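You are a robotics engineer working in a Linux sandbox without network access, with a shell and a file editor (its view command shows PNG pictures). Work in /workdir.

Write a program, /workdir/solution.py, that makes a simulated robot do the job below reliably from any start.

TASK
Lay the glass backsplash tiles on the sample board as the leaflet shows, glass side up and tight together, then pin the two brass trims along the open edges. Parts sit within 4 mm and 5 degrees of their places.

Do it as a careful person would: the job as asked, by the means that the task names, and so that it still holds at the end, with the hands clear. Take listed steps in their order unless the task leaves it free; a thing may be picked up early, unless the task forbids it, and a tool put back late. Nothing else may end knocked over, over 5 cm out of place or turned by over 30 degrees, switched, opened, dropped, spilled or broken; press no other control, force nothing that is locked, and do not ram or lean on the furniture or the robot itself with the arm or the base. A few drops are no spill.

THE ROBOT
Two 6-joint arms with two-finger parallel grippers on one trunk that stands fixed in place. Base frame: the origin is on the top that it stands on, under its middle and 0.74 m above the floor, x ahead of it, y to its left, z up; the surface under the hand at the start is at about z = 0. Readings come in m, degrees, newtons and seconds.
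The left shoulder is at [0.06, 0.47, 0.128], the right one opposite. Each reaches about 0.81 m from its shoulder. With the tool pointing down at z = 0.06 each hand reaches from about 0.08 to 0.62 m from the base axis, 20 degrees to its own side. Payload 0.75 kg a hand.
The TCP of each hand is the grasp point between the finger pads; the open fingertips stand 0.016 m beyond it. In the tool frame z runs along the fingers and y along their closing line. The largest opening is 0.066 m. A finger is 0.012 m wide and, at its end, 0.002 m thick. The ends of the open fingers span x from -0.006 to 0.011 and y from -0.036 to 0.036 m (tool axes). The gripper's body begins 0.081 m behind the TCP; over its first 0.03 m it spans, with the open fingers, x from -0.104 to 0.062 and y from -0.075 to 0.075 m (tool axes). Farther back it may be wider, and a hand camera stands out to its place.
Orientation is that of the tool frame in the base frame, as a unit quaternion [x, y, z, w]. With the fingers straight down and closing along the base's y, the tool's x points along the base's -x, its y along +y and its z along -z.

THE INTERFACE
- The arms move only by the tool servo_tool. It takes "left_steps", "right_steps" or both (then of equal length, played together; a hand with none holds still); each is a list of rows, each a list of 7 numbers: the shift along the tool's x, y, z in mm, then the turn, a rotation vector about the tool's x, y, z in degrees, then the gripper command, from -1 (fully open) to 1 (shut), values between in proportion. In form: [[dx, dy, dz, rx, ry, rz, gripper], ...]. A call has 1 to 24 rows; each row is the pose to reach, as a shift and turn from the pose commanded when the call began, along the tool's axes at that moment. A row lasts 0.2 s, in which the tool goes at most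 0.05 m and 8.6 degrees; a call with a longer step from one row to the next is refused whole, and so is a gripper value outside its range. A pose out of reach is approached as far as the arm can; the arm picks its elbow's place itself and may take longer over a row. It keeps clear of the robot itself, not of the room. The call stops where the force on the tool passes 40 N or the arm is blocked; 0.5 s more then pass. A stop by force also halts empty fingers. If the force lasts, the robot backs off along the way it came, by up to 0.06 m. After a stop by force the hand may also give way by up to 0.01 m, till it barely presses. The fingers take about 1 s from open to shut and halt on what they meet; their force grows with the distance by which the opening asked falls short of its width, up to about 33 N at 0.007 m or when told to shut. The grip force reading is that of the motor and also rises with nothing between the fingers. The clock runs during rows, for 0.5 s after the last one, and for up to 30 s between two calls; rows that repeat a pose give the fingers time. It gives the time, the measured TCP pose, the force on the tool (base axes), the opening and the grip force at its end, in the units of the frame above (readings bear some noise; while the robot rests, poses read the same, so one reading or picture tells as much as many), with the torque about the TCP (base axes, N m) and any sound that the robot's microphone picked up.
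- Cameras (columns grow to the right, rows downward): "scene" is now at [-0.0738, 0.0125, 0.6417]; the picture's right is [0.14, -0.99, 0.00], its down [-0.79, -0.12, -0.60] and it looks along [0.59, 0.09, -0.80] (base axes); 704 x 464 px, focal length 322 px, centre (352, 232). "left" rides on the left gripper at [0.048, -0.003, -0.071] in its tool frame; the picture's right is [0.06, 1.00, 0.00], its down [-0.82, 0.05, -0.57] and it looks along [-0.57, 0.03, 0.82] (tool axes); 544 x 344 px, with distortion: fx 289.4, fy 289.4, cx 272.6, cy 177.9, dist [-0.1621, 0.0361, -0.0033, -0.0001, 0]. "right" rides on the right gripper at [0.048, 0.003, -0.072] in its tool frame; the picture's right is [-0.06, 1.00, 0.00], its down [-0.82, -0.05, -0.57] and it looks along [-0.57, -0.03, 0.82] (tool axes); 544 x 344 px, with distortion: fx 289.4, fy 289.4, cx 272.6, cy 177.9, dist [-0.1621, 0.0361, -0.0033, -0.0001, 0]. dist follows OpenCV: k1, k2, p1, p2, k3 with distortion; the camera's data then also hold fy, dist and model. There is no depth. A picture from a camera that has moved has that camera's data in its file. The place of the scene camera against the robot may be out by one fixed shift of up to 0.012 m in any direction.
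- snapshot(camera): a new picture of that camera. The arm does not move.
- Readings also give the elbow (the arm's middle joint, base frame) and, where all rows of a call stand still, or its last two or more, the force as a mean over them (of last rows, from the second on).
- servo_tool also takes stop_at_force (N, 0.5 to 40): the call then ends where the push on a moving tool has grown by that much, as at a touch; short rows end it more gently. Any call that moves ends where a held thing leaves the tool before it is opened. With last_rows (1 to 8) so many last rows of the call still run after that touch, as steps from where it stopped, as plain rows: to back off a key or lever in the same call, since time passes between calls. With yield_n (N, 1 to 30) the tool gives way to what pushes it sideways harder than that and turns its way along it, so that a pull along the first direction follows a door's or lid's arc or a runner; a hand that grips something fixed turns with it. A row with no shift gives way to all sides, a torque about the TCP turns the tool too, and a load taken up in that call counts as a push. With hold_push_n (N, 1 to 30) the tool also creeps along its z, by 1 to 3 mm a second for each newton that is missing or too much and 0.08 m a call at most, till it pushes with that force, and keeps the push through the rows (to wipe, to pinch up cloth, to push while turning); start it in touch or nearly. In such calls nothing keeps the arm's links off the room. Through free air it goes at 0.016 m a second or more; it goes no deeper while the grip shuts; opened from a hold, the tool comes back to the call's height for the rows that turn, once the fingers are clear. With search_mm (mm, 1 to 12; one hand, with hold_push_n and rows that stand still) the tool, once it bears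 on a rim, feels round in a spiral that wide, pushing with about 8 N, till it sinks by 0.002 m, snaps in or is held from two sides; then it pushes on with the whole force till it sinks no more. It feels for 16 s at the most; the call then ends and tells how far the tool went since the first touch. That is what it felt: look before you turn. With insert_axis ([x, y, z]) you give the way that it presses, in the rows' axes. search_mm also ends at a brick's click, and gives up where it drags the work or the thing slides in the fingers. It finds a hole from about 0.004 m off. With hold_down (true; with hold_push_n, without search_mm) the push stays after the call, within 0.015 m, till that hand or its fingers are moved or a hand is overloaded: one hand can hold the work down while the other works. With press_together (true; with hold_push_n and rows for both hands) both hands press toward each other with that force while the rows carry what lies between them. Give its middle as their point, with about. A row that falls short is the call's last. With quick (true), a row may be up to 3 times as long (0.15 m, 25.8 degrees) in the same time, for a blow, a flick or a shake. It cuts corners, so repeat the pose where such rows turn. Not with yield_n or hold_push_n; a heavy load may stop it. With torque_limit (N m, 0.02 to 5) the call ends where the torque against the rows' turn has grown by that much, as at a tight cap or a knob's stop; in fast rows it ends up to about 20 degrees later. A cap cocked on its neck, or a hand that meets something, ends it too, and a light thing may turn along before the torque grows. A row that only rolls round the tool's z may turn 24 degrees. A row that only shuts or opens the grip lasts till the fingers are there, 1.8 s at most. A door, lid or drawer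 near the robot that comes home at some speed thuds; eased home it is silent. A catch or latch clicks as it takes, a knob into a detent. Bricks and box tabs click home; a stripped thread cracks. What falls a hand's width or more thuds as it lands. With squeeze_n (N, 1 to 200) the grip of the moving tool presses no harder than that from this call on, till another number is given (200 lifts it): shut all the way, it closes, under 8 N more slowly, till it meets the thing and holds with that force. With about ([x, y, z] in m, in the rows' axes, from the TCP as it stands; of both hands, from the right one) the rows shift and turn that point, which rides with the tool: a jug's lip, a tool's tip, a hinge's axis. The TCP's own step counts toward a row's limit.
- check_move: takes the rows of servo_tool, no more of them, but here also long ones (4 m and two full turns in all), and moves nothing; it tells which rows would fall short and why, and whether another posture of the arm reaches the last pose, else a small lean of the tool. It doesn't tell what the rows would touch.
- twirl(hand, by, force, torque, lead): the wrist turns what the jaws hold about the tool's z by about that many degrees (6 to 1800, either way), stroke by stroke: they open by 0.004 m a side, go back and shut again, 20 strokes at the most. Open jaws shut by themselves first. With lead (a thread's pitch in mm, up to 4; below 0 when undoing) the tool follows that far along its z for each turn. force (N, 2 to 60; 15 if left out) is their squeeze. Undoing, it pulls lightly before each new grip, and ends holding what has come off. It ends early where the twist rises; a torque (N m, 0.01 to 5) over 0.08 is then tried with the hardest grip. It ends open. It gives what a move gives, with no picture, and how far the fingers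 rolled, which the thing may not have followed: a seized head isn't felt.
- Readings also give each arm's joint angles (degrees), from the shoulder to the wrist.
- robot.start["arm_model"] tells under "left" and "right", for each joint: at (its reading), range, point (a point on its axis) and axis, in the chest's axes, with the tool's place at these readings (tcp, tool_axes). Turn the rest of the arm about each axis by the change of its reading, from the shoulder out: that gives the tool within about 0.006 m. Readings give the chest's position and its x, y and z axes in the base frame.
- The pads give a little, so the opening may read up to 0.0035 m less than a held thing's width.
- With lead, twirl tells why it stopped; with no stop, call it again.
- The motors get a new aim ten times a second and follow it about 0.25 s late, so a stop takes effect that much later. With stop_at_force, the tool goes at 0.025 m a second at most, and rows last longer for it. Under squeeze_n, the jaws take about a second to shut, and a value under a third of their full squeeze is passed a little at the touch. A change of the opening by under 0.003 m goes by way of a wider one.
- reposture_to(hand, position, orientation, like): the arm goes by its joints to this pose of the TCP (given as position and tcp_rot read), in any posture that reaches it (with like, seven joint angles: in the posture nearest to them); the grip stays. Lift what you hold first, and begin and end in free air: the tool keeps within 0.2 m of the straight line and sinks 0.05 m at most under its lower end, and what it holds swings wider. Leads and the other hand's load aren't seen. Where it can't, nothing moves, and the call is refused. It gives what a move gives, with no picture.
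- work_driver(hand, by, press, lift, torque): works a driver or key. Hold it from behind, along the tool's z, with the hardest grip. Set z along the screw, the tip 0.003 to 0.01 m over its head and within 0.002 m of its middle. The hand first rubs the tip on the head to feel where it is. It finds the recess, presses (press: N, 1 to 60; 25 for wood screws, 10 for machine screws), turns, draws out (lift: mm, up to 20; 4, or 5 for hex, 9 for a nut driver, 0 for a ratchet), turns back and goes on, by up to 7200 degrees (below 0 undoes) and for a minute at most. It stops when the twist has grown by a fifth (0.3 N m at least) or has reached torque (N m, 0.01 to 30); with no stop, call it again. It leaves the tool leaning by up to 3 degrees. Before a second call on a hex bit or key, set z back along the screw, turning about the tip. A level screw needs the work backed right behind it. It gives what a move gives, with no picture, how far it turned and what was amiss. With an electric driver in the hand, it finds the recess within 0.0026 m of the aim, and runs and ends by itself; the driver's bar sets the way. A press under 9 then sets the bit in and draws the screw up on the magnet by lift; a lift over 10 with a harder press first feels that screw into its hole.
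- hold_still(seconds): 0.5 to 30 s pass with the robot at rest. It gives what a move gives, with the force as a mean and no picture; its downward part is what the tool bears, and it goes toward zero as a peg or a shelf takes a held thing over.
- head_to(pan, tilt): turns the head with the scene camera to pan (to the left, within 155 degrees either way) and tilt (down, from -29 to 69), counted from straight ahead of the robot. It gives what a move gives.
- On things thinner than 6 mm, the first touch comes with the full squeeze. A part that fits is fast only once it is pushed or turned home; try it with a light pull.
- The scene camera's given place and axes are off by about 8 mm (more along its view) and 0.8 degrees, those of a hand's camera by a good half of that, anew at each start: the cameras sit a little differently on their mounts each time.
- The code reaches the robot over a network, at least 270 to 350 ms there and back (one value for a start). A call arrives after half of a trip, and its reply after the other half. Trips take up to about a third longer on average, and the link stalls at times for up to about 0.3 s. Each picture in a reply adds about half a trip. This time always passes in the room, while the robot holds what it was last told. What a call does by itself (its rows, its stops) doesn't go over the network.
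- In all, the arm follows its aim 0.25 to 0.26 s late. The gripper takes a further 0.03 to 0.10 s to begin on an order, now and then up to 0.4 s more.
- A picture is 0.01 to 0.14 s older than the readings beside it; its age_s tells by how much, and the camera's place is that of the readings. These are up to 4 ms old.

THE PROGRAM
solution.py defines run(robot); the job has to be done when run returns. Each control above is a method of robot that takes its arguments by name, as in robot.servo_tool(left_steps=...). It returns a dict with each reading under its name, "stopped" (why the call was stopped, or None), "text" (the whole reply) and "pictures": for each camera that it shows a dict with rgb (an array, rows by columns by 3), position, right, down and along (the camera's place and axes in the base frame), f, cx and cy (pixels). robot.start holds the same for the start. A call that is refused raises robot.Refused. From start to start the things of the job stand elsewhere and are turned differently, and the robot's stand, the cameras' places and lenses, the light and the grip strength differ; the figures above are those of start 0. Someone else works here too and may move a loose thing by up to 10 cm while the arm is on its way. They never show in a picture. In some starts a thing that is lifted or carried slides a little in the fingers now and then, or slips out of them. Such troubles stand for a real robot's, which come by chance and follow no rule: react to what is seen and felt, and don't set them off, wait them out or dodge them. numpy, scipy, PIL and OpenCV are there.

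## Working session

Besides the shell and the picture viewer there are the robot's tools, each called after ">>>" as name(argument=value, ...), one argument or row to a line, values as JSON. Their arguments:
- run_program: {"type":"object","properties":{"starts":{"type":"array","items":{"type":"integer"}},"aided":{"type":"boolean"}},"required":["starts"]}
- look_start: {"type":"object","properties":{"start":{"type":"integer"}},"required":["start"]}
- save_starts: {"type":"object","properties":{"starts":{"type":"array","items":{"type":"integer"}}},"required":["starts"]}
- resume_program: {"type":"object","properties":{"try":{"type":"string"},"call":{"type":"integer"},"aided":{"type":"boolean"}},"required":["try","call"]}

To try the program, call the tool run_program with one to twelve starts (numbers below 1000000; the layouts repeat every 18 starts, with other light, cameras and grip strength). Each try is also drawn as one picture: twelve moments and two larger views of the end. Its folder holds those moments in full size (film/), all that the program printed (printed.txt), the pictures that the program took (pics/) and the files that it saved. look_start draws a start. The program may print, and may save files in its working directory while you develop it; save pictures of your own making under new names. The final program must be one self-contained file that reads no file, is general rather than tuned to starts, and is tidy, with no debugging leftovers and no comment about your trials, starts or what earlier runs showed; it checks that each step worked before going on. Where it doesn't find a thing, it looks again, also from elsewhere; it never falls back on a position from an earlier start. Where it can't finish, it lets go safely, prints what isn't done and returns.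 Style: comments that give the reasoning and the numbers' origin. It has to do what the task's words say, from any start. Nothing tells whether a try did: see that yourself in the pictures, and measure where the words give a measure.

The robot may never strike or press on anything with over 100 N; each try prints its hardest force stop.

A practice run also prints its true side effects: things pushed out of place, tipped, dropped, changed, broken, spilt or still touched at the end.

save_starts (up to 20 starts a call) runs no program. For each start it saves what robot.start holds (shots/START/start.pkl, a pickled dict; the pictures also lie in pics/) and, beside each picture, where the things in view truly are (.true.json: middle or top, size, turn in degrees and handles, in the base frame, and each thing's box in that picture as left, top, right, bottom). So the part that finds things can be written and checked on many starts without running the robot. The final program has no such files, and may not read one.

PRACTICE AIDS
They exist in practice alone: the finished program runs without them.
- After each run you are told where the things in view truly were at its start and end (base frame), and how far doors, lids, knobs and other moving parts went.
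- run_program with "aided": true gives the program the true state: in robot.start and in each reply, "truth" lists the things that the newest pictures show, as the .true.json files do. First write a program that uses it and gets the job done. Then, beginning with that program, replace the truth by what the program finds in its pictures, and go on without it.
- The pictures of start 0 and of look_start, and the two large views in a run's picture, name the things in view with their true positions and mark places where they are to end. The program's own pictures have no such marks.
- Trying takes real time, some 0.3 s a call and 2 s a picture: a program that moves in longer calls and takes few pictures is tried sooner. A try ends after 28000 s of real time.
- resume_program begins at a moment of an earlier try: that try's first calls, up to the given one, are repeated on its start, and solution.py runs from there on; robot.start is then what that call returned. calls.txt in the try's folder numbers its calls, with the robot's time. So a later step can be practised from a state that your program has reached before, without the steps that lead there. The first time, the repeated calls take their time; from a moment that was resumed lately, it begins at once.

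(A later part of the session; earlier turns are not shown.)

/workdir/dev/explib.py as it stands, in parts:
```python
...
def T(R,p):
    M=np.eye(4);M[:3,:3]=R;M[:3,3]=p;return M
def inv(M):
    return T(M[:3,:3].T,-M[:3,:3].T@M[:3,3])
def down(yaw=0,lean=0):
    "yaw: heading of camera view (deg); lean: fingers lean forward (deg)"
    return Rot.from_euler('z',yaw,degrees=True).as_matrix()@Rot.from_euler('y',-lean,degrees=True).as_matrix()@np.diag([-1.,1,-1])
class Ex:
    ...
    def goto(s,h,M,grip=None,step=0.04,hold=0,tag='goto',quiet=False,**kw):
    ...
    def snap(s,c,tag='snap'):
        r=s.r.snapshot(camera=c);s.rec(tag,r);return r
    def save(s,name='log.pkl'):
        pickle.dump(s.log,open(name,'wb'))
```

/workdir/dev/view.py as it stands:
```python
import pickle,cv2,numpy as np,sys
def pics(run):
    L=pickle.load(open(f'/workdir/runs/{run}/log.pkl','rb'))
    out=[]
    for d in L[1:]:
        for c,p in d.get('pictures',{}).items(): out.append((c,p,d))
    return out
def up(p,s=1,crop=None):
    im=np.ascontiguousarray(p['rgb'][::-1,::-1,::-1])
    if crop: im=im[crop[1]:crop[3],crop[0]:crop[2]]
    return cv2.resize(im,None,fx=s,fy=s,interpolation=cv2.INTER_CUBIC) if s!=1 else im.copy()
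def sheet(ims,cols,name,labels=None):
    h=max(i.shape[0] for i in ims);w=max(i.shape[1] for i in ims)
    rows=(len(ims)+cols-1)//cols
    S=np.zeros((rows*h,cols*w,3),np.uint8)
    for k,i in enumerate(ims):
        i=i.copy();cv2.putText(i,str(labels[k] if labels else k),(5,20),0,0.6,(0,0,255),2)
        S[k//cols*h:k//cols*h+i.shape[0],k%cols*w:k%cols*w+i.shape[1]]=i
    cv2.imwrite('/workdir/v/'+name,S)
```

View /workdir/v/a.png

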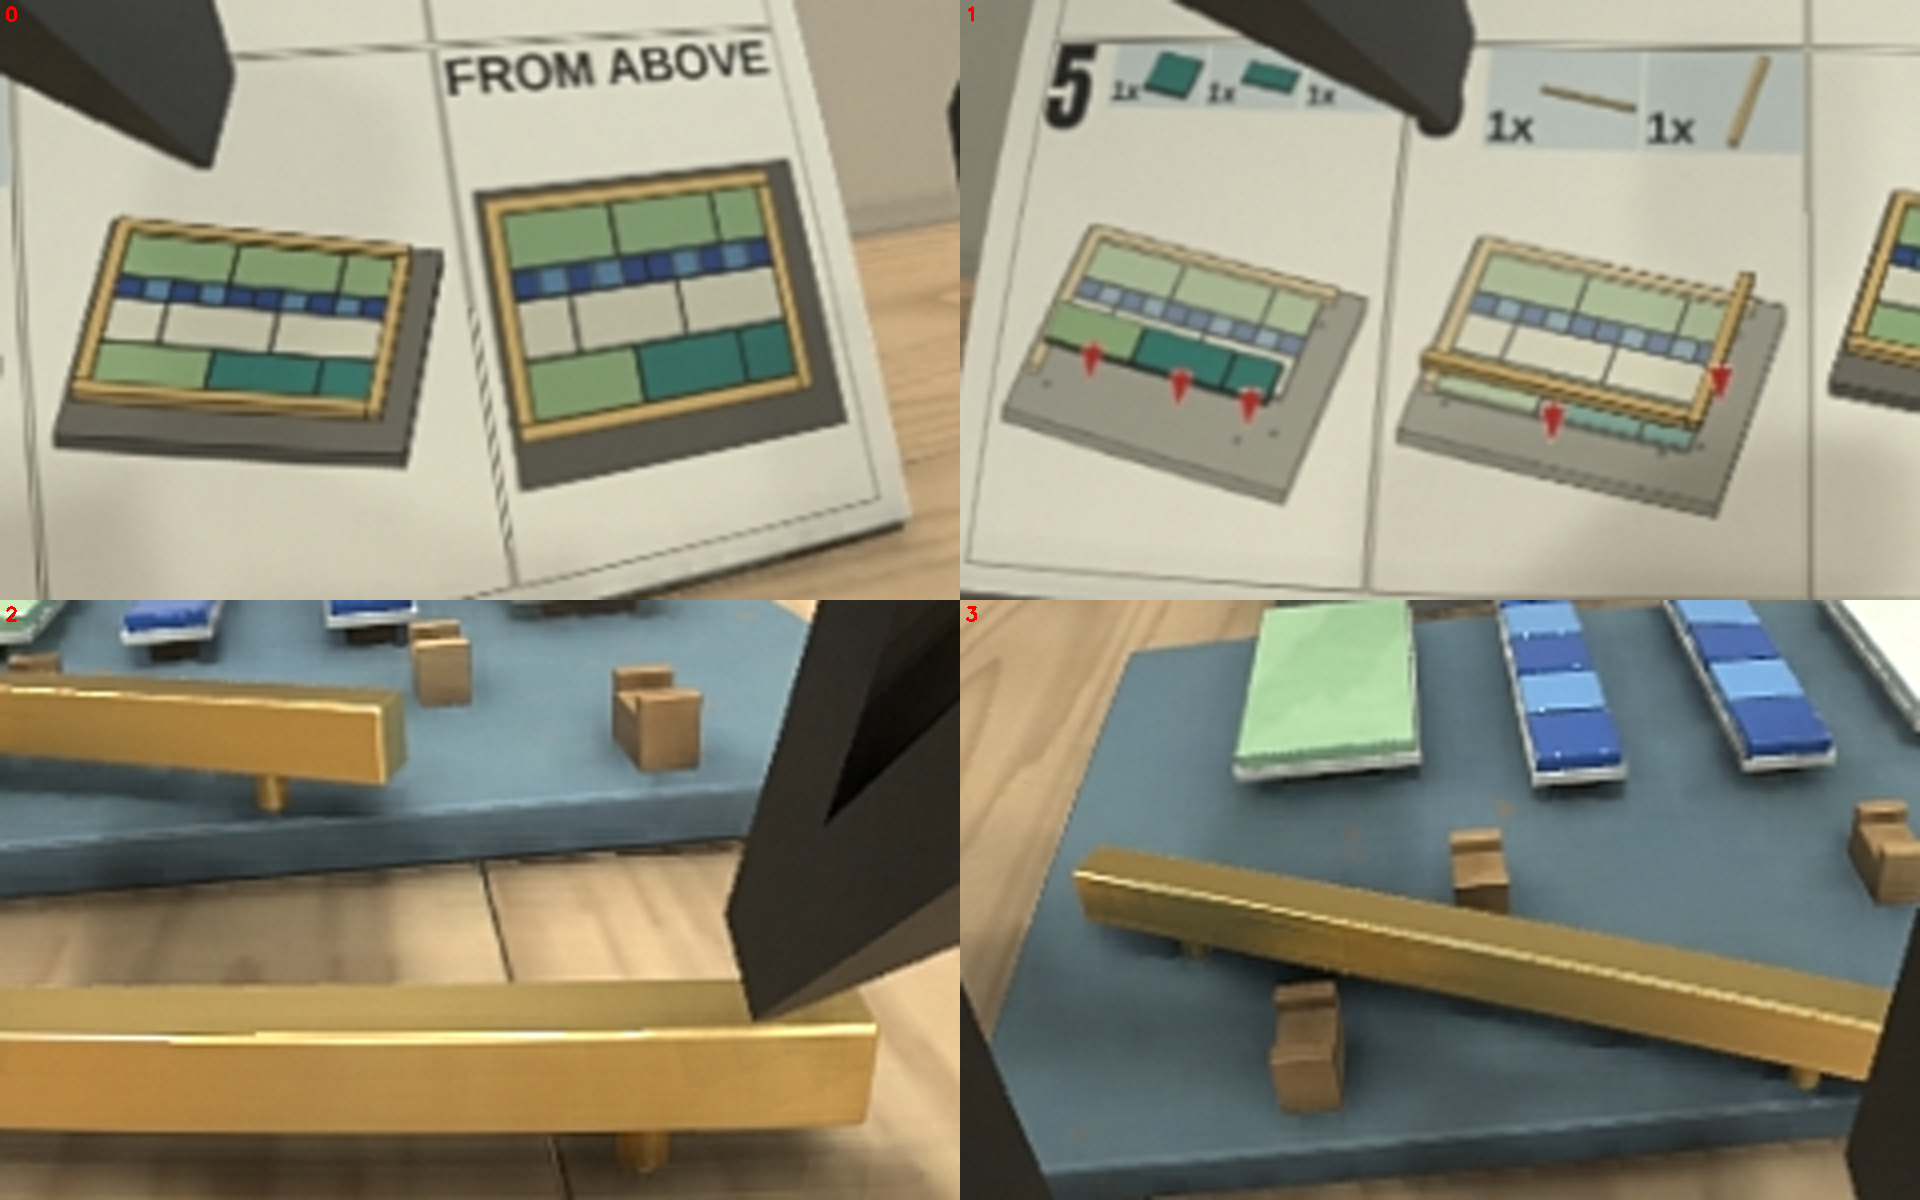

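```bash
cd /workdir
cat > dev/kin0.py <<'EOF'
SIDE={'left':-1,'right':1}
def Rz(a):
    c,s=math.cos(a),math.sin(a);return np.array([[c,-s,0],[s,c,0],[0,0,1.]])
def Ry(a):
    c,s=math.cos(a),math.sin(a);return np.array([[c,0,s],[0,1,0],[-s,0,c]])
def shoulder(h): return np.array([0.06,-0.47*SIDE[h],0.1281])
LT=0.1997
def fk(h,q,jac=False):
    A=Rz(q[0]);B=A@Ry(q[1]+q[2]);C=B@Rz(q[3]);D=C@Ry(q[4]);R=D@Rz(q[5])
    s=shoulder(h);e=s+A@Ry(q[1])@[0.06,0,0.3];w=e+0.3*B[:,2];p=w+LT*R[:,2]
    if not jac:return T(R,p)
    ax=[A[:,2],A[:,1],A[:,1],B[:,2],C[:,1],R[:,2]];pt=[s,s,e,w,w,w]
    return T(R,p),np.array([np.r_[np.cross(a,p-o),a] for a,o in zip(ax,pt)]).T
def ik(h,M):
    R=M[:3,:3];w=M[:3,3]-LT*R[:,2]-shoulder(h)
    a=math.atan2(w[1],w[0]);r=math.hypot(w[0],w[1]);d=math.hypot(r,w[2]);u=math.hypot(.06,.3);off=math.atan2(.06,.3)
    c=(d*d-u*u-.09)/(2*u*.3)
    if abs(c)>1:return None
    b=math.acos(c)
    q2=math.atan2(r,w[2])-math.atan2(.3*math.sin(b),u+.3*math.cos(b))-off;q3=b+off
    W=(Rz(a)@Ry(q2+q3)).T@R
    return np.array([a,q2,q3,math.atan2(W[1,2],W[0,2]),math.acos(np.clip(W[2,2],-1,1)),math.atan2(W[2,1],-W[2,0])])
def qread(h,r):
    q=np.radians(r[h+'_joint angles']);s=SIDE[h]
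    return np.array([s*q[0],q[1],q[3],s*q[4],q[5],s*q[6]])
def okq(q):
    return q is not None and np.all(np.degrees(q)>[-170,-95,30,-170,15,-165]) and np.all(np.degrees(q)<[170,64,165,170,120,165])
EOF
cat > dev/e2.py <<'EOF'
def run(robot):
    e=Ex(robot)
    rng=np.random.default_rng(int(robot.start['left_position'][0]*1e4))
    th={t['name']:t for t in robot.start['truth']}
    b=np.array(th['sample board']['centre'])
    def jmove(h,M,**k):
        q0=ik(h,e.cmd[h]);q1=ik(h,M)
        n=int(np.ceil(np.abs(q1-q0).max()/0.8))
        for i in range(1,n+1): e.goto(h,fk(h,q0+(q1-q0)*i/n),quiet=True,**k)
    def park(h):
        jmove(h,T(down(0,0),[0.3,-0.47*SIDE[h],0.22]))
    try:
        park('right');park('left')
        for h in('left','right'):
            e.snap(h,'park')
            n=0
            while n<16:
                sh=shoulder(h)
                tgt=b+np.r_[rng.uniform(-.1,.08,2),0]
                if n>=11: tgt=np.array([rng.uniform(.22,.42),-SIDE[h]*rng.uniform(.2,.45),0])
                head=np.degrees(math.atan2(tgt[1]-sh[1],tgt[0]-sh[0]))
                R=down(head+rng.uniform(-100,100),rng.uniform(-15,25))
                z=rng.uniform(0.085,0.22)
                d=R@[-.3,0,.95]; p=tgt-d*z/(-d[2]);p[2]=z
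                M=T(R,p)
                if not okq(ik(h,M)) or p[0]>b[0]+0.09 or p[0]<0.17: continue
                n+=1
                up=e.cmd[h].copy();up[2,3]=max(up[2,3],0.13)
                if okq(ik(h,up)): e.goto(h,up,quiet=True)
                jmove(h,M,grip=-1 if n%4 else rng.uniform(-1,1));e.snap(h,'view')
                for k in range(3):
                    M=e.cmd[h]@T(Rot.from_rotvec(rng.normal(0,1.0,3),degrees=True).as_matrix(),rng.normal(0,0.005,3))
                    e.goto(h,M,quiet=True,hold=int(rng.integers(0,3)),tag='small')
                if n%2: e.snap(h,'view2')
            up=e.cmd[h].copy();up[2,3]=max(up[2,3],0.15)
            if okq(ik(h,up)): e.goto(h,up,quiet=True)
            park(h)
    finally:
        e.save()
EOF
cat dev/explib.py dev/kin0.py dev/e2.py > solution.py; python3 - <<'EOF'
exec(open('/workdir/solution.py').read())
L=pickle.load(open('/workdir/runs/003_start0/log.pkl','rb'))
print(type(L[0]['truth']), L[0]['truth'][0] if isinstance(L[0]['truth'],list) else L[0]['truth'].keys())
for d in L[:12]:
    if 'left_position' in d:
        for h in SIDE:
            M=T(Rot.from_quat(d[h+'_tcp_rot']).as_matrix(),d[h+'_position'])
            print(h,np.round(np.degrees(ik(h,M)-qread(h,d)),2),np.round((fk(h,qread(h,d))-M)[:3,3]*1000,1))
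EOF
```

```text
<class 'list'> {'name': 'sample board', 'centre': [0.367, 0.111, 0.017], 'size': [0.31, 0.245, 0.034], 'yaw': -79.0, 'tilt': 0, 'foot_top_z': [0.0, 0.034]}
left [-0.05 -0.04  0.09  0.03  0.01 -0.05] [0.4 0.  0.2]
right [-0.   -0.27  0.46 -0.12 -0.26 -0.02] [-0.1  0.7 -0. ]
left [ 0.02 -0.04  0.07 -0.06  0.02  0.04] [ 0.3 -0.3  0.3]
right [ 0.01 -0.3   0.43 -0.12 -0.31 -0.01] [-0.1  0.5 -0.4]
left [-0.07 -0.08  0.19  0.14 -0.08 -0.18] [ 0.5 -0.1  0.3]
right [-0.01 -0.14  0.17 -0.09 -0.05 -0.02] [-0.1  0.6 -0.3]
left [ 0.06 -0.07  0.03  0.01 -0.03 -0.09] [-0.2 -0.5 -0.4]
right [-0.   -0.16  0.21 -0.09 -0.06 -0.02] [ 0.   0.6 -0.3]
left [-0.07 -0.09  0.15  0.27  0.02 -0.29] [ 0.5 -0.3 -0. ]
right [-0.01 -0.2   0.29 -0.09 -0.11 -0.02] [ 0.   0.7 -0.2]
left [-0.09 -0.12  0.1   0.11  0.07 -0.19] [ 0.8 -0.1 -0.4]
right [-0.01 -0.2   0.29  0.01 -0.11 -0.02] [ 0.3  0.5 -0.2]
left [ 0.   -0.05  0.05  0.04  0.07 -0.04] [ 0.2 -0.4 -0.3]
right [-0.   -0.22  0.26  0.01 -0.15 -0.01] [ 0.2  0.3 -0.7]
```

>>> run_program(
  starts=[2,3,13],
  aided=true,
)

```text
start 2: the program ran to its end; ended at 343 s after 259 calls; force stops 0; side effects: none; picture: runs/004_start2/film.png
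truly, at the start (base frame, m): sample board middle [0.386, 0.012, 0.017], turned -91.0 degrees; green tile middle [0.516, 0.454, 0.026], turned -79.0 degrees; green tile middle [0.438, 0.438, 0.026], turned -79.0 degrees; green half tile middle [0.462, 0.32, 0.026], turned -79.0 degrees; blue mosaic strip middle [0.333, -0.257, 0.026], turned -95.0 degrees; blue mosaic strip middle [0.388, -0.262, 0.026], turned -95.0 degrees; white half tile middle [0.383, 0.304, 0.026], turned -79.0 degrees; white tile middle [0.453, -0.265, 0.026], turned -95.0 degrees; white tile middle [0.359, 0.422, 0.026], turned -79.0 degrees; green tile middle [0.268, -0.248, 0.026], turned -95.0 degrees; teal tile middle [0.281, 0.406, 0.026], turned -79.0 degrees; teal half tile middle [0.54, 0.336, 0.026], turned -79.0 degrees; long brass trim middle [0.339, -0.41, 0.028], turned -5.0 degrees; tile board middle [0.417, 0.388, 0.011], turned -79.0 degrees; trim board middle [0.348, -0.311, 0.015], turned -95.0 degrees; leaflet middle [0.652, 0.001, 0.133], turned -94.0 degrees
truly, at the end (base frame, m): sample board middle [0.299, 0.051, 0.017], turned -91.0 degrees; green tile middle [0.438, 0.438, 0.026], turned -79.0 degrees; green half tile middle [0.462, 0.32, 0.026], turned -79.0 degrees; blue mosaic strip middle [0.333, -0.257, 0.026], turned -95.0 degrees; blue mosaic strip middle [0.388, -0.262, 0.026], turned -95.0 degrees; white half tile middle [0.383, 0.304, 0.026], turned -79.0 degrees; white tile middle [0.453, -0.265, 0.026], turned -95.0 degrees; white tile middle [0.359, 0.422, 0.026], turned -79.0 degrees; green tile middle [0.268, -0.248, 0.026], turned -95.0 degrees; teal tile middle [0.281, 0.406, 0.026], turned -79.0 degrees; long brass trim middle [0.339,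 -0.41, 0.028], turned -5.0 degrees; tile board middle [0.417, 0.388, 0.011], turned -79.0 degrees; trim board middle [0.348, -0.311, 0.015], turned -95.0 degrees; round vase middle [0.65, -0.61, 0.095], turned 110.0 degrees

start 3: the program ran to its end; ended at 342 s after 265 calls; force stops 0; side effects: none; picture: runs/004_start3/film.png
truly, at the start (base frame, m): sample board middle [0.315, 0.076, 0.017], turned -166.0 degrees; green tile middle [0.459, 0.433, 0.026], turned -93.0 degrees; green tile middle [0.379, 0.437, 0.026], turned -93.0 degrees; green half tile middle [0.373, 0.318, 0.026], turned -93.0 degrees; blue mosaic strip middle [0.37, -0.204, 0.026], turned -96.0 degrees; blue mosaic strip middle [0.424, -0.21, 0.026], turned -96.0 degrees; white half tile middle [0.293, 0.322, 0.026], turned -93.0 degrees; white tile middle [0.489, -0.214, 0.026], turned -96.0 degrees; white tile middle [0.299, 0.441, 0.026], turned -93.0 degrees; green tile middle [0.305, -0.194, 0.026], turned -96.0 degrees; teal tile middle [0.219, 0.445, 0.026], turned -93.0 degrees; teal half tile middle [0.453, 0.314, 0.026], turned -93.0 degrees; short brass trim middle [0.271, -0.303, 0.021], turned 162.0 degrees; long brass trim middle [0.333, -0.417, 0.012], turned -2.0 degrees; trim board middle [0.384, -0.258, 0.015], turned -96.0 degrees; tile board middle [0.347, 0.394, 0.011], turned -93.0 degrees
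truly, at the end (base frame, m): sample board middle [0.315, 0.076, 0.017], turned -166.0 degrees; green tile middle [0.459, 0.433, 0.026], turned -93.0 degrees; green tile middle [0.379, 0.437, 0.026], turned -93.0 degrees; green half tile middle [0.373, 0.318, 0.026], turned -93.0 degrees; blue mosaic strip middle [0.37, -0.204, 0.026], turned -96.0 degrees; blue mosaic strip middle [0.424, -0.21, 0.026], turned -96.0 degrees; white half tile middle [0.293, 0.322, 0.026], turned -93.0 degrees; white tile middle [0.489, -0.214, 0.026], turned -96.0 degrees; white tile middle [0.299, 0.441, 0.026], turned -93.0 degrees; green tile middle [0.305, -0.194, 0.026], turned -96.0 degrees; teal tile middle [0.219, 0.445, 0.026], turned -93.0 degrees; teal half tile middle [0.453, 0.314, 0.026], turned -93.0 degrees; short brass trim middle [0.271, -0.303, 0.021], turned 162.0 degrees; long brass trim middle [0.333, -0.417, 0.012], turned -2.0 degrees; tile board middle [0.347, 0.394, 0.011], turned -93.0 degrees; trim board middle [0.384, -0.258, 0.015], turned -96.0 degrees

start 13: the program ran to its end; ended at 311 s after 250 calls; force stops 0; side effects: none; picture: runs/004_start13/film.png
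truly, at the start (base frame, m): sample board middle [0.288, 0.045, 0.017], turned 88.0 degrees; green tile middle [0.451, 0.469, 0.026], turned -96.0 degrees; green tile middle [0.371, 0.477, 0.026], turned -96.0 degrees; green half tile middle [0.36, 0.358, 0.026], turned -96.0 degrees; blue mosaic strip middle [0.293, -0.233, 0.026], turned -81.0 degrees; blue mosaic strip middle [0.348, -0.225, 0.026], turned -81.0 degrees; white half tile middle [0.28, 0.365, 0.026], turned -96.0 degrees; white tile middle [0.412, -0.212, 0.026], turned -81.0 degrees; white tile middle [0.292, 0.485, 0.026], turned -96.0 degrees; teal half tile middle [0.439, 0.35, 0.026], turned -96.0 degrees; short brass trim middle [0.342, -0.461, 0.012], turned 153.0 degrees; long brass trim middle [0.336, -0.38, 0.028], turned 9.0 degrees; trim board middle [0.321, -0.281, 0.015], turned -81.0 degrees; tile board middle [0.337, 0.435, 0.011], turned -96.0 degrees; leaflet middle [0.623, 0.043, 0.133], turned -93.0 degrees
truly, at the end (base frame, m): sample board middle [0.288, 0.045, 0.017], turned 88.0 degrees; green tile middle [0.451, 0.469, 0.026], turned -96.0 degrees; green tile middle [0.371, 0.477, 0.026], turned -96.0 degrees; green half tile middle [0.36, 0.358, 0.026], turned -96.0 degrees; blue mosaic strip middle [0.293, -0.233, 0.026], turned -81.0 degrees; blue mosaic strip middle [0.348, -0.225, 0.026], turned -81.0 degrees; white half tile middle [0.28, 0.365, 0.026], turned -96.0 degrees; white tile middle [0.412, -0.212, 0.026], turned -81.0 degrees; white tile middle [0.292, 0.485, 0.026], turned -96.0 degrees; green tile middle [0.229, -0.24, 0.026], turned -81.0 degrees; teal tile middle [0.212, 0.493, 0.026], turned -96.0 degrees; teal half tile middle [0.439,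 0.35, 0.026], turned -96.0 degrees; short brass trim middle [0.342, -0.461, 0.012], turned 153.0 degrees; long brass trim middle [0.336, -0.38, 0.028], turned 9.0 degrees; tile board middle [0.337, 0.435, 0.011], turned -96.0 degrees; trim board middle [0.321, -0.281, 0.015], turned -81.0 degrees
```

```bash
cd /workdir/dev; cat > an1.py <<'EOF'
exec(open('explib.py').read());exec(open('kin0.py').read())
import sys
np.set_printoptions(precision=3,suppress=True,linewidth=160)
try:
    import matplotlib; print('mpl')
except Exception as e: print(e)
for run in ['004_start2','004_start3','004_start13']:
    L=pickle.load(open(f'/workdir/runs/{run}/log.pkl','rb'))
    prev=None
    for d in L:
        for t in d.get('truth',[]):
            if t['name']=='sample board' and t['centre']!=prev: prev=t['centre'];print('board',prev,d.get('time_s'),d['tag'])
    for h in SIDE:
        rows=[];lastc=None
        for d in L[1:]:
            if h+'_position' not in d: continue
            if lastc is not None and np.allclose(lastc,d['cmd'][h]): continue
            lastc=d['cmd'][h]
            M=T(Rot.from_quat(d[h+'_tcp_rot']).as_matrix(),d[h+'_position'])
            q=ik(h,M);c=ik(h,d['cmd'][h])
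            if q is None or c is None: continue
            _,J=fk(h,q,True)
            tau=J.T@np.r_[d[h+'_contact_force'],d[h+'_wrist_torque']]
            rows.append((q,c,tau,d['tag']=='small',d['time_s'],(fk(h,qread(h,d))-M)[:3,3]))
        q=np.array([r[0] for r in rows]);c=np.array([r[1] for r in rows]);tau=np.array([r[2] for r in rows]);sm=np.array([r[3] for r in rows])
        print(run,h,len(rows),'fk diff',np.mean([r[5] for r in rows],0)*1000)
        dq=np.diff(q,axis=0);dc=np.diff(c,axis=0);dt=np.diff(tau,axis=0);s=sm[1:]
        kp=[];res=[]
        for j in range(6):
            x=(dc-dq)[s,j];y=dt[s,j];k=np.sum(y*y)/np.sum(x*y);kp.append(k);res.append(np.degrees(np.std(x-y/k)))
        print('  kp',np.array(kp),'res deg',np.array(res))
        F=[];B=[];S=[]
        for j in range(6):
            p=tau[1:,j][dq[:,j]>0.005];n=tau[1:,j][dq[:,j]<-0.005]
            F.append((np.median(p)-np.median(n))/2);B.append((np.median(p)+np.median(n))/2);S.append((p.std()+n.std())/2)
        print('  fric',np.array(F),'bias',np.array(B),'sd',np.array(S),'band deg',np.degrees(np.array(F)/kp))
        print('  mean c-q-tau/kp',np.degrees((c-q-tau/kp).mean(0)),'sd',np.degrees((c-q-tau/kp).std(0)))
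EOF
python3 an1.py
```

```text
No module named 'matplotlib'
board [0.386, 0.012, 0.017] 0.0 start
board [0.357, 0.025, 0.017] 12.1 goto
board [0.328, 0.038, 0.017] None view
board [0.299, 0.051, 0.017] 14.1 small
004_start2 left 93 fk diff [ 0.215 -0.226 -0.031]
  kp [ -363.998   112.54   -499.625 -1107.836  1405.557   -18.324] res deg [0.236 0.852 0.591 0.284 0.441 0.322]
  fric [-0.092  0.535 -2.664 -0.007  1.354 -0.023] bias [-0.067  0.388  0.054 -0.017 -0.152  0.002] sd [0.337 0.911 1.346 0.153 1.636 0.023] band deg [0.015 0.273 0.306 0.    0.055 0.072]
  mean c-q-tau/kp [ 0.041 -0.922  0.307 -0.105 -0.198  0.026] sd [0.248 1.063 0.824 0.341 0.548 0.381]
004_start2 right 91 fk diff [ 0.174  0.232 -0.033]
  kp [-626.975  227.933 -363.576 -153.383  919.689  -21.81 ] res deg [0.235 0.935 0.405 0.29  0.414 0.348]
  fric [-0.218  0.369 -2.572 -0.024  0.592 -0.021] bias [-0.002  0.272 -0.053  0.02  -0.55  -0.005] sd [0.411 0.807 1.186 0.157 1.706 0.024] band deg [0.02  0.093 0.405 0.009 0.037 0.056]
  mean c-q-tau/kp [ 0.112 -0.235 -0.291 -0.014  0.106  0.117] sd [0.394 0.969 0.383 0.504 0.405 0.517]
board [0.315, 0.076, 0.017] 0.0 start
004_start3 left 100 fk diff [ 0.281 -0.242  0.073]
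  kp [ -68.845  147.092 -357.532  149.883 3983.446   -8.094] res deg [0.753 0.845 0.234 0.335 0.416 0.595]
  fric [-0.128  0.287 -2.583  0.027  0.405 -0.016] bias [ 0.047  0.282  0.027 -0.019 -0.39   0.004] sd [0.355 0.482 0.87  0.227 1.582 0.022] band deg [0.106 0.112 0.414 0.01  0.006 0.115]
  mean c-q-tau/kp [-0.294 -1.942  0.856 -0.278 -0.464 -0.581] sd [2.396 2.833 1.609 1.462 0.996 2.93 ]
004_start3 right 90 fk diff [0.265 0.234 0.083]
  kp [-648.927  190.167 -380.287 -302.663  955.586  -72.951] res deg [0.206 0.782 0.306 0.286 0.315 0.406]
  fric [-0.095  0.614 -2.93   0.028  1.037 -0.004] bias [ 0.049  0.313  0.105 -0.001 -0.497  0.002] sd [0.317 0.987 0.989 0.139 1.566 0.026] band deg [ 0.008  0.185  0.441 -0.005  0.062  0.003]
  mean c-q-tau/kp [-0.036 -0.375 -0.202  0.056  0.113 -0.127] sd [0.412 0.879 0.356 0.499 0.307 0.507]
board [0.288, 0.045, 0.017] 0.0 start
004_start13 left 91 fk diff [ 0.184 -0.276  0.006]
  kp [-1190.793   176.7    -337.349  -266.305  3649.249   -52.789] res deg [0.272 0.806 0.326 0.292 0.327 0.362]
  fric [-0.039  0.514 -2.804  0.002  1.074 -0.007] bias [-0.019  0.19   0.004 -0.027 -0.568 -0.003] sd [0.31  0.902 0.81  0.197 1.594 0.023] band deg [ 0.002  0.167  0.476 -0.     0.017  0.008]
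  mean c-q-tau/kp [ 0.072 -0.585 -0.011 -0.15  -0.05   0.067] sd [0.301 0.914 0.299 0.458 0.302 0.423]
004_start13 right 86 fk diff [ 0.158  0.287 -0.004]
  kp [-580.049  177.917 -419.201 -831.823  634.438  -24.109] res deg [0.238 0.826 0.336 0.262 0.385 0.347]
  fric [-0.164  0.545 -2.904  0.017  1.747 -0.006] bias [-0.029  0.503  0.082  0.044  0.099 -0.004] sd [0.328 0.848 0.983 0.113 1.537 0.022] band deg [ 0.016  0.176  0.397 -0.001  0.158  0.015]
  mean c-q-tau/kp [ 0.042 -0.226 -0.134  0.015 -0.041  0.049] sd [0.247 0.945 0.299 0.42  0.312 0.367]
```

```bash
cd /workdir/dev; cat > an2.py <<'EOF'
exec(open('explib.py').read());exec(open('kin0.py').read())
np.set_printoptions(precision=2,suppress=True,linewidth=200,formatter={'float':lambda x:'%6.2f'%x})
L=pickle.load(open(f'/workdir/runs/004_start13/log.pkl','rb'))
h='right';lastc=None;pq=None;n=0
for d in L[1:]:
    if h+'_position' not in d: continue
    if lastc is not None and np.allclose(lastc,d['cmd'][h]): continue
    lastc=d['cmd'][h]
    M=T(Rot.from_quat(d[h+'_tcp_rot']).as_matrix(),d[h+'_position'])
    q=qread(h,d);c=ik(h,d['cmd'][h])
    _,J=fk(h,q,True)
    tau=J.T@np.r_[d[h+'_contact_force'],d[h+'_wrist_torque']]
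    if pq is not None and n<45: print(d['tag'][:1],'dq',np.degrees(q-pq),'c-q',np.degrees(c-q),'tau',tau, np.round((d['cmd'][h]-M)[:3,3]*1000,1))
    pq=q;n+=1
EOF
python3 an2.py
```

```text
g dq [-27.30 -24.20  29.10   0.30  -5.20 -27.20] c-q [  0.50  -1.20   0.51  -0.70  -0.21   0.50] tau [  0.12  -0.01  -2.34   0.07  -1.18  -0.03] [ -2.70  -0.40   2.80]
g dq [ 29.60  31.30 -32.10  -0.40   0.10  -5.20] c-q [  0.54   0.88  -0.75  -0.43   0.31   0.10] tau [ -0.17   0.89   2.99  -0.03   1.62   0.03] [  2.00   3.40  -2.70]
g dq [ 30.00  33.40 -33.50  -0.40   1.10  -5.30] c-q [  0.18   0.87  -0.61  -0.15  -0.17  -0.20] tau [  0.19   2.33   4.14   0.07   2.89  -0.01] [  0.20   2.90  -5.70]
s dq [ -0.60   0.50  -0.40   0.20  -0.40  -1.10] c-q [ -0.18   0.42   0.69   0.35  -0.81   0.01] tau [  0.27  -0.98   0.22   0.06   0.91   0.01] [  0.90  -0.10  -7.80]
s dq [  0.00   0.70   0.00   1.00  -0.10  -0.50] c-q [ -0.24   0.83  -0.60   0.30   0.06  -0.11] tau [  0.40   1.72   3.92   0.06   3.17   0.03] [  1.90   0.80  -5.20]
s dq [ -0.90   4.80  -7.40   0.50   4.90   0.00] c-q [ -0.07   0.74  -0.27   0.14   0.02   0.05] tau [  0.16   2.32   4.41  -0.01   3.55  -0.01] [  0.60   0.20  -5.50]
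g dq [ -2.40 -10.40  16.10   7.70 -10.90 -23.60] c-q [ -0.08  -1.77   0.28   0.28  -0.24  -0.25] tau [ -0.47  -1.18  -4.18   0.06  -3.26  -0.02] [  0.30   0.30  15.40]
g dq [ -2.30 -12.80  16.30   7.60 -11.00 -23.60] c-q [ -0.20  -1.87   0.62   0.52  -0.39  -0.55] tau [ -0.46   0.13  -3.09   0.14  -2.44   0.00] [ -0.10  -1.20  13.80]
s dq [ -0.10  -0.50   1.40   0.50  -1.20   0.40] c-q [ -0.15  -2.01   0.88   0.32  -0.74   0.32] tau [ -0.30  -0.63  -3.87   0.28  -2.67  -0.06] [  0.10  -0.80  13.40]
s dq [  0.80  -0.30   1.10   0.00  -0.60  -0.60] c-q [  0.24  -1.55   0.00   0.09  -0.02   0.15] tau [ -0.23   0.42  -2.83   0.23  -2.29   0.01] [ -2.00   1.20  13.30]
s dq [ -0.20  -0.10  -0.40  -0.50   1.20   0.10] c-q [ -0.12  -1.53  -0.81   0.01   0.55   0.22] tau [ -0.28   2.83   1.61  -0.29  -0.18   0.02] [  1.90   0.40  18.10]
g dq [  6.40  -0.20  -5.30 -10.00   4.70  40.10] c-q [  0.16   0.16  -0.85  -0.10   0.39   0.42] tau [  0.07   1.97   3.17  -0.13   1.58  -0.01] [  0.50   2.30   3.10]
g dq [  6.80   0.90  -5.80 -10.20   5.00  40.40] c-q [  0.04   0.75  -0.39  -0.01  -0.08   0.31] tau [ -0.19   1.30   3.69   0.07   2.49  -0.01] [  0.30   2.60  -4.50]
s dq [  1.10   0.10   2.00   0.00  -1.50   2.40] c-q [ -0.08  -0.58  -0.14   0.37  -0.03  -0.24] tau [  0.18  -0.96  -2.65  -0.10  -1.67  -0.04] [ -0.50   1.20   5.60]
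s dq [  0.20   1.00  -2.10  -0.70   0.60   0.30] c-q [ -0.05   0.73  -0.34   0.26  -0.23  -0.26] tau [ -0.58   1.40   4.02  -0.06   2.72  -0.02] [  0.80   2.80  -4.50]
s dq [  0.10   0.40  -0.30  -1.60   0.60   0.90] c-q [ -0.05   0.90  -0.47  -0.01   0.15  -0.04] tau [ -0.56   0.68   2.88  -0.06   2.13  -0.01] [  0.80   1.80  -5.40]
g dq [ -0.90   2.80  -9.30   5.60   9.90  37.30] c-q [ -0.21   0.72  -0.28   0.41   0.04   0.49] tau [  0.19   2.02   4.08   0.04   2.72  -0.00] [  1.40   1.20  -4.20]
g dq [ -0.90   2.70  -9.00   6.00   9.50  38.00] c-q [ -0.38   0.64  -0.39   0.44   0.33   0.32] tau [  0.65   1.76   4.03   0.01   3.17  -0.03] [  1.50   0.80  -3.80]
s dq [ -1.30   0.50  -0.20   1.10  -0.90   1.40] c-q [ -0.24   0.46   0.53   0.35  -0.62   0.25] tau [  0.30  -0.68   0.46   0.04   1.05   0.01] [  1.50   1.40  -6.90]
s dq [ -0.20  -0.50   3.20   0.60  -1.40  -0.20] c-q [ -0.38  -1.80   0.37   0.75  -0.12  -0.22] tau [ -0.05  -1.30  -4.34   0.19  -3.67   0.04] [ -0.10  -2.50  14.90]
s dq [  0.00   0.00  -2.40  -0.10   1.10  -0.10] c-q [  0.03   0.12  -0.75   0.11   0.47  -0.27] tau [ -0.02   1.64   2.88  -0.17   1.99  -0.02] [ -0.70   1.20   2.90]
g dq [  0.90   0.00   5.50   0.00  -5.90 -37.20] c-q [ -0.06  -1.05   0.48   0.28  -0.39  -0.54] tau [ -0.60  -1.36  -3.23  -0.09  -2.37   0.03] [ -0.80  -0.50   6.50]
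g dq [  0.70  -0.40   6.60   0.00  -6.70 -37.40] c-q [  0.04  -1.82   0.61   0.44  -0.46  -0.60] tau [ -0.26  -0.19  -2.77   0.02  -2.44   0.00] [ -1.90  -0.30  13.40]
g dq [  0.80  -1.20   6.80   0.10  -6.80 -37.80] c-q [  0.04  -1.79   0.54   0.50  -0.43  -0.27] tau [ -0.20  -0.80  -4.17   0.05  -3.11  -0.05] [ -2.10   0.20  13.70]
g dq [  0.80  -1.00   6.60   0.20  -6.60 -37.20] c-q [  0.04  -1.97   0.66   0.47  -0.60  -0.53] tau [ -0.12  -0.24  -3.53   0.16  -2.67   0.02] [ -2.00   0.70  13.70]
s dq [  0.60  -0.10  -0.50  -0.10   0.60   0.20] c-q [ -0.03  -1.02  -0.61   0.42   0.42   0.02] tau [ -0.22   2.11   1.80  -0.17   0.32   0.01] [ -0.60   2.30  12.70]
s dq [  0.10   0.30  -1.70   0.10   1.30   0.70] c-q [ -0.10   0.77  -0.48   0.67   0.09  -0.11] tau [  0.40   1.05   3.55  -0.11   2.35  -0.01] [ -0.80   2.60  -4.10]
s dq [  0.20   0.60  -0.50  -0.20   0.00  -0.90] c-q [  0.12   0.92  -0.69   0.26   0.23  -0.24] tau [ -0.44   1.07   3.48  -0.34   2.38   0.01] [ -0.60   2.60  -4.80]
g dq [  0.10   0.00  -3.60  -0.10   4.20   0.30] c-q [  0.02   0.12  -0.96   0.22   0.67   0.12] tau [  0.54   1.51   2.92   0.09   1.67  -0.00] [ -0.30   1.90   4.10]
g dq [ -6.70   0.90  -2.50  -9.30  19.20  41.50] c-q [ -0.18   0.62   0.01   0.05  -0.06   0.18] tau [ -0.30   0.94   3.55  -0.01   2.45  -0.06] [  1.60   0.00  -4.70]
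s dq [  0.20   0.10  -0.20   0.10   0.00   2.00] c-q [ -0.06   0.61  -0.18   0.38  -0.32   0.11] tau [ -0.25   0.97   3.01  -0.12   2.27  -0.03] [  0.10   2.40  -4.30]
s dq [  0.00   0.00   1.40  -0.20  -1.10  -0.70] c-q [  0.18   0.45   0.45  -0.11  -0.25  -0.34] tau [  0.43  -1.60  -1.58   0.23  -0.34  -0.01] [ -0.90  -0.20  -5.70]
s dq [  0.30   0.00   0.30  -0.90   0.00  -0.40] c-q [  0.13   0.50   0.53  -0.08   0.06  -0.43] tau [  0.17  -0.89  -1.03   0.12  -0.55  -0.00] [ -1.90  -1.40  -6.30]
g dq [  0.00   0.00  -0.80  -0.10   1.90  -0.10] c-q [  0.13   0.23  -0.29   0.01   0.05  -0.42] tau [ -0.27   1.24   2.98   0.04   1.71  -0.01] [ -0.40   1.50  -0.50]
g dq [ -0.20   7.50 -10.60  -0.50  -4.10 -42.00] c-q [ -0.24   0.65  -0.26   0.34  -0.47  -0.27] tau [ -0.01   1.71   3.86   0.03   2.93  -0.00] [  1.90   2.00  -5.10]
g dq [ -0.60   8.00 -10.60  -0.20  -4.90 -41.50] c-q [ -0.22   0.58  -0.22   0.37  -0.18  -0.62] tau [  0.54   2.32   4.19   0.25   3.38  -0.01] [  1.80   0.60  -4.40]
s dq [  0.10   0.10   1.00   0.60  -2.80   0.10] c-q [  0.02  -0.64   0.96   0.56  -0.81   0.32] tau [  0.29  -1.70  -2.41   0.01  -1.58  -0.00] [ -2.00   1.30   1.00]
s dq [ -0.60   1.30  -3.50   2.50   2.80   0.20] c-q [ -0.23   0.37   0.14   0.30  -0.21   0.10] tau [  0.09   2.25   4.37   0.00   3.64   0.00] [  1.00  -0.10  -4.80]
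s dq [  0.00   0.00   1.20   0.00  -0.30   0.50] c-q [  0.18  -0.34   1.07  -0.02  -0.39   0.26] tau [  0.31  -1.89  -2.04   0.09  -1.25  -0.01] [ -2.60  -0.60  -2.50]
g dq [ -0.40 -20.20  16.10   4.20   6.20  -7.50] c-q [ -0.28  -1.97   0.61   0.29   0.16  -0.23] tau [  0.01  -0.90  -3.93   0.05  -3.36  -0.01] [ -0.90  -4.70  13.20]
s dq [  0.60  -2.00   4.00  -0.60  -0.80   0.50] c-q [ -0.09  -1.76   0.47   0.40  -0.26   0.10] tau [  0.12  -0.75  -3.94   0.21  -3.00  -0.04] [ -1.10  -1.30  12.30]
s dq [ -0.20  -0.20   1.90   0.00  -0.40   2.10] c-q [ -0.32  -1.58   0.44   0.14  -0.07  -0.11] tau [  0.28  -0.37  -3.61   0.27  -2.91  -0.02] [  1.10  -3.00  10.50]
s dq [  0.90   0.00  -2.80  -0.90   1.10  -0.80] c-q [  0.09   0.67  -0.63  -0.01   0.35  -0.24] tau [  0.24   1.53   3.37   0.07   2.07   0.01] [  0.60   2.10  -2.80]
g dq [-14.20 -10.30  26.60  21.70 -21.30  11.00] c-q [ -0.11  -1.49   0.60   0.43  -0.51   0.05] tau [ -0.85  -0.02  -2.76   0.14  -1.91  -0.03] [ -1.00  -0.50   9.10]
```

```bash
cd /workdir/dev; cat > vis0.py <<'EOF'
exec(open('/workdir/dev/explib.py').read());exec(open('/workdir/dev/kin0.py').read())
import cv2
from view import sheet
np.set_printoptions(precision=2,suppress=True,linewidth=200)
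def campose(p): 
    R=np.array([p['right'],p['down'],p['along']]).T
    u,_,v=np.linalg.svd(R)
    return T(u@v,p['position'])
def proj(p,X):
    z=np.maximum(X[...,2],1e-3);x=X[...,0]/z;y=X[...,1]/z;k1,k2,p1,p2,k3=p['dist']
    r2=x*x+y*y;g=1+r2*(k1+r2*k2)
    return np.stack([p['f']*(x*g+2*p1*x*y+p2*(r2+2*x*x))+p['cx'],p['fy']*(y*g+p1*(r2+2*y*y)+2*p2*x*y)+p['cy']],-1)
def unproj(p,uv):
    K=np.array([[p['f'],0,p['cx']],[0,p['fy'],p['cy']],[0,0,1]])
    n=cv2.undistortPointsIter(np.asarray(uv,float).reshape(-1,1,2),K,p['dist'],None,None,(3,30,1e-9)).reshape(-1,2)
    return np.c_[n,np.ones(len(n))]
def tr(M,X): return np.asarray(X)@M[:3,:3].T+M[:3,3]
def flat(x,y,z,yaw): return T(Rz(np.radians(yaw)),[x,y,z])
def load(run):
    L=pickle.load(open(f'/workdir/runs/{run}/log.pkl','rb'));out=[];last=L[0];th={}
    for d in L:
        if 'left_position' in d: last=d
        for t in d.get('truth',[]) or []:
            key=t['name']
            n=0
            if key.endswith('tile') or 'strip' in key:
                key=key+str(t['centre'])
            th[key]=t
        for c,p in d.get('pictures',{}).items():
            if c!='scene': out.append(dict(h=c,p=p,r=last,th=dict(th),tag=d['tag']))
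    return out
def boxedges(lo,hi):
    c=np.array([[x,y,z] for x in(lo[0],hi[0]) for y in(lo[1],hi[1]) for z in(lo[2],hi[2])])
    return [(c[a],c[b]) for a in range(8) for b in range(a+1,8) if bin(a^b).count('1')==1]
def draw(im,p,C,segs,col=(0,0,255),s=1,flip=True):
    for a,b in segs:
        X=tr(inv(C),np.linspace(a,b,24));ok=(X[:,2]>0.01)&(np.hypot(X[:,0],X[:,1])<1.6*X[:,2])
        uv=proj(p,X)[ok]
        if flip: uv=np.array([543,343])-uv
        if len(uv)>1: cv2.polylines(im,[np.round(((uv+.5)*s-.5)*16).astype(np.int32)],False,col,1,cv2.LINE_AA,4)
def upim(p,s=1): 
    im=np.ascontiguousarray(p['rgb'][::-1,::-1,::-1]);return cv2.resize(im,None,fx=s,fy=s,interpolation=cv2.INTER_CUBIC) if s!=1 else im
EOF
python3 - <<'EOF'
exec(open('/workdir/dev/vis0.py').read())
D=load('004_start13')+load('004_start3')
print(len(D))
ims=[];idx=[3,5,8,11,28,30,33,36,56,60,82,85]
for i in idx:
    d=D[i];p=d['p'];t=d['th']['sample board'];B=flat(*t['centre'][:2],0,t['yaw'])
    im=upim(p)
    draw(im,p,inv(B)@campose(p),boxedges([-.155,-.1225,0],[.155,.1225,.02])+boxedges([-.147,.1025,.02],[.127,.1145,.034])+boxedges([-.147,-.0725,.02],[-.135,.1025,.034]))
    ims.append(im)
sheet(ims,3,'a.png',idx)
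EOF
```

```text
104
```

View /workdir/v/a.png

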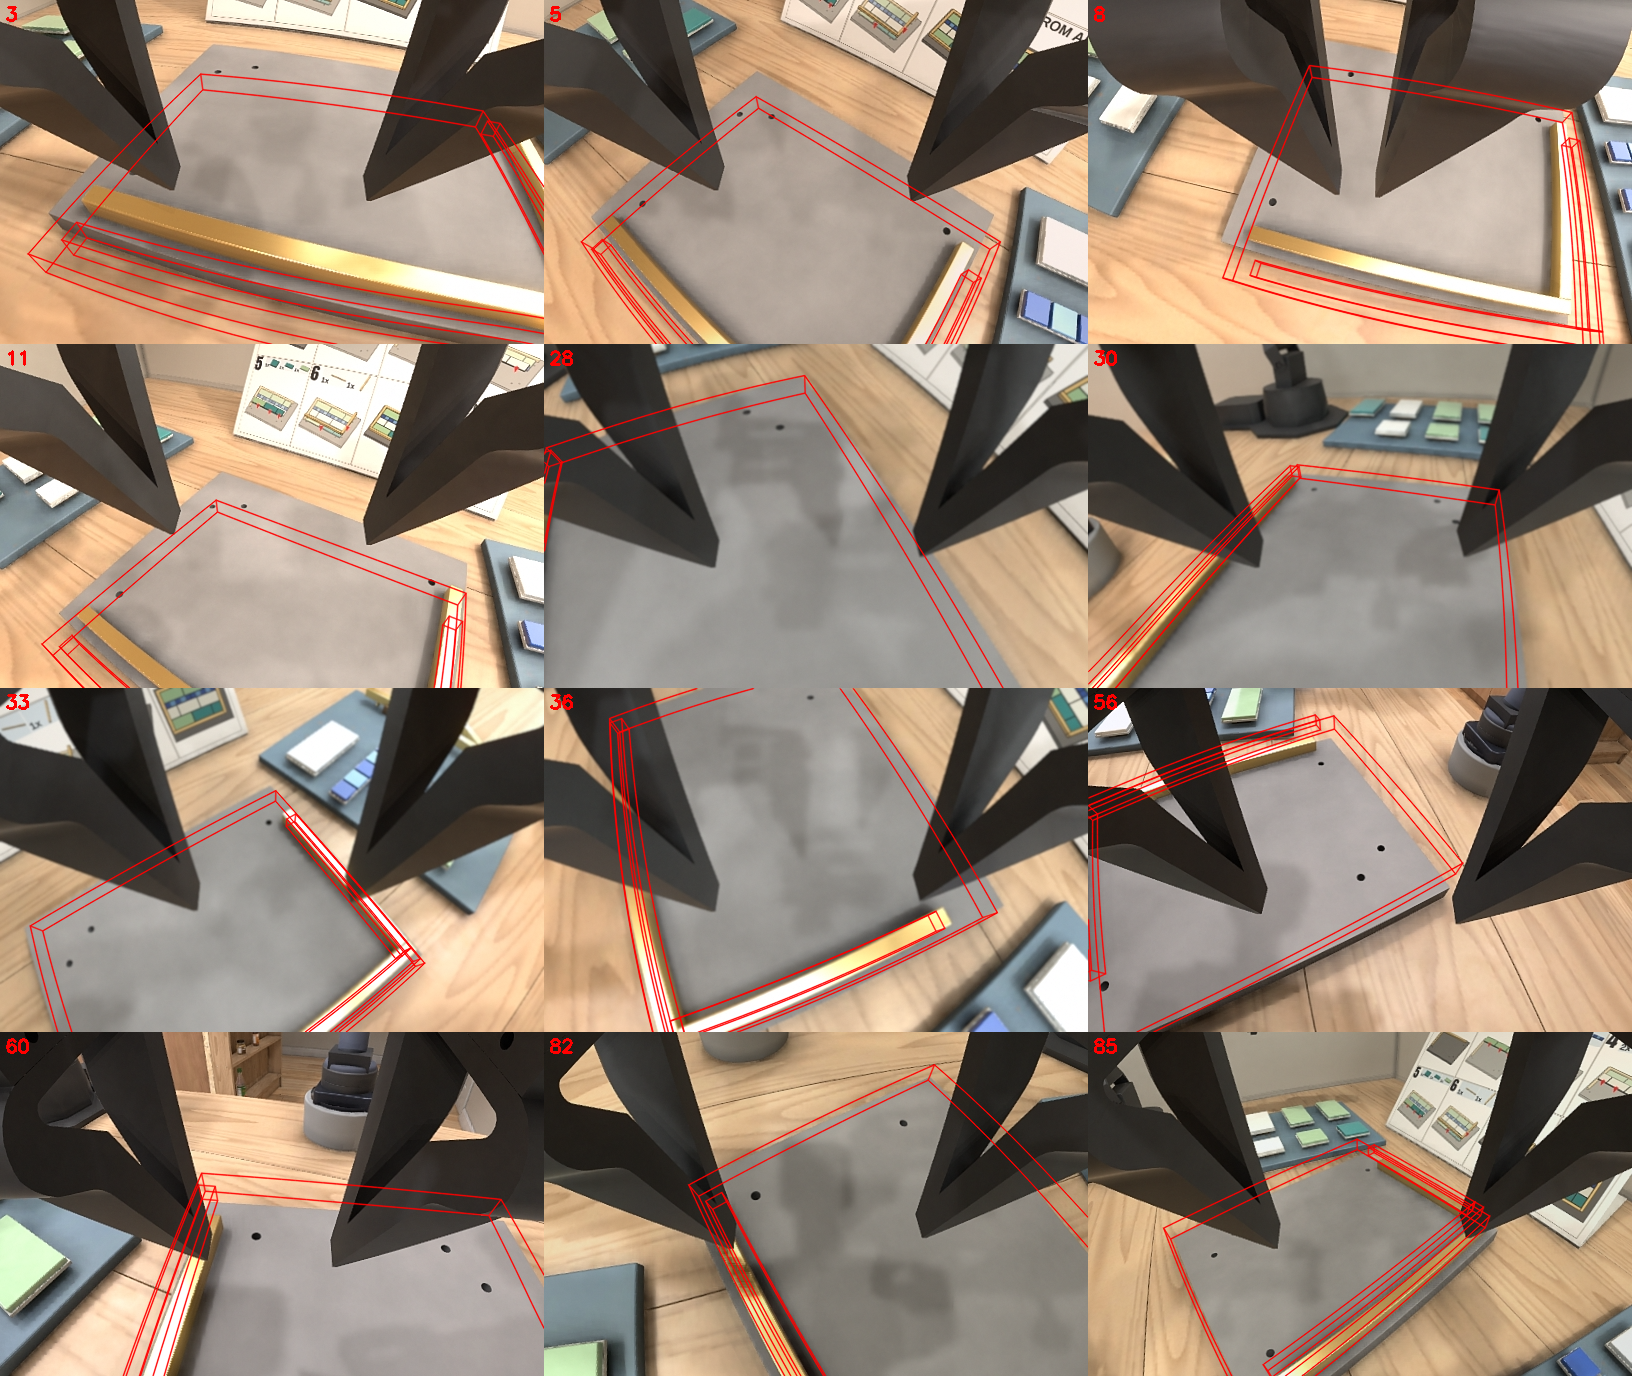

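```bash
cd /workdir
cat > dev/e3.py <<'EOF'
def run(robot):
    e=Ex(robot)
    def jmove(h,M,**k):
        q0=ik(h,e.cmd[h]);q1=ik(h,M);assert okq(q1),np.degrees(q1)
        n=max(1,int(np.ceil(np.abs(q1-q0).max()/0.8)))
        for i in range(1,n+1): e.goto(h,fk(h,q0+(q1-q0)*i/n),quiet=True,**k)
    def park(h):
        jmove(h,T(down(0,0),[0.3,-0.47*SIDE[h],0.22]))
    try:
        park('right');park('left')
        for h in SIDE:
            jmove(h,T(down(0,20),[0.5,-0.47*SIDE[h],0.25]))
            for g in(-1,-.5,0.25,.64,1):
                e.goto(h,e.cmd[h],grip=g,hold=4);e.snap(h,'gap')
            e.goto(h,e.cmd[h],grip=-1,hold=4)
            park(h)
        jmove('left',T(down(-80,55),[0.27,0.07,0.2]))
        for yaw in(90,0,180):
            jmove('right',T(down(yaw,0),[0.3,-0.09,0.16]));e.snap('left','other')
        e.goto('right',e.cmd['right'],grip=0.64,hold=4)
        jmove('right',T(down(90,0),[0.29,-0.03,0.19]));e.snap('left','other')
        jmove('right',T(down(0,0),[0.29,-0.03,0.19]));e.snap('left','other')
        jmove('right',T(down(45,0),[0.29,-0.03,0.19]));e.snap('left','other')
    finally:
        e.save()
EOF
cat dev/explib.py dev/kin0.py dev/e3.py > solution.py
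```

```text
(no output)
```

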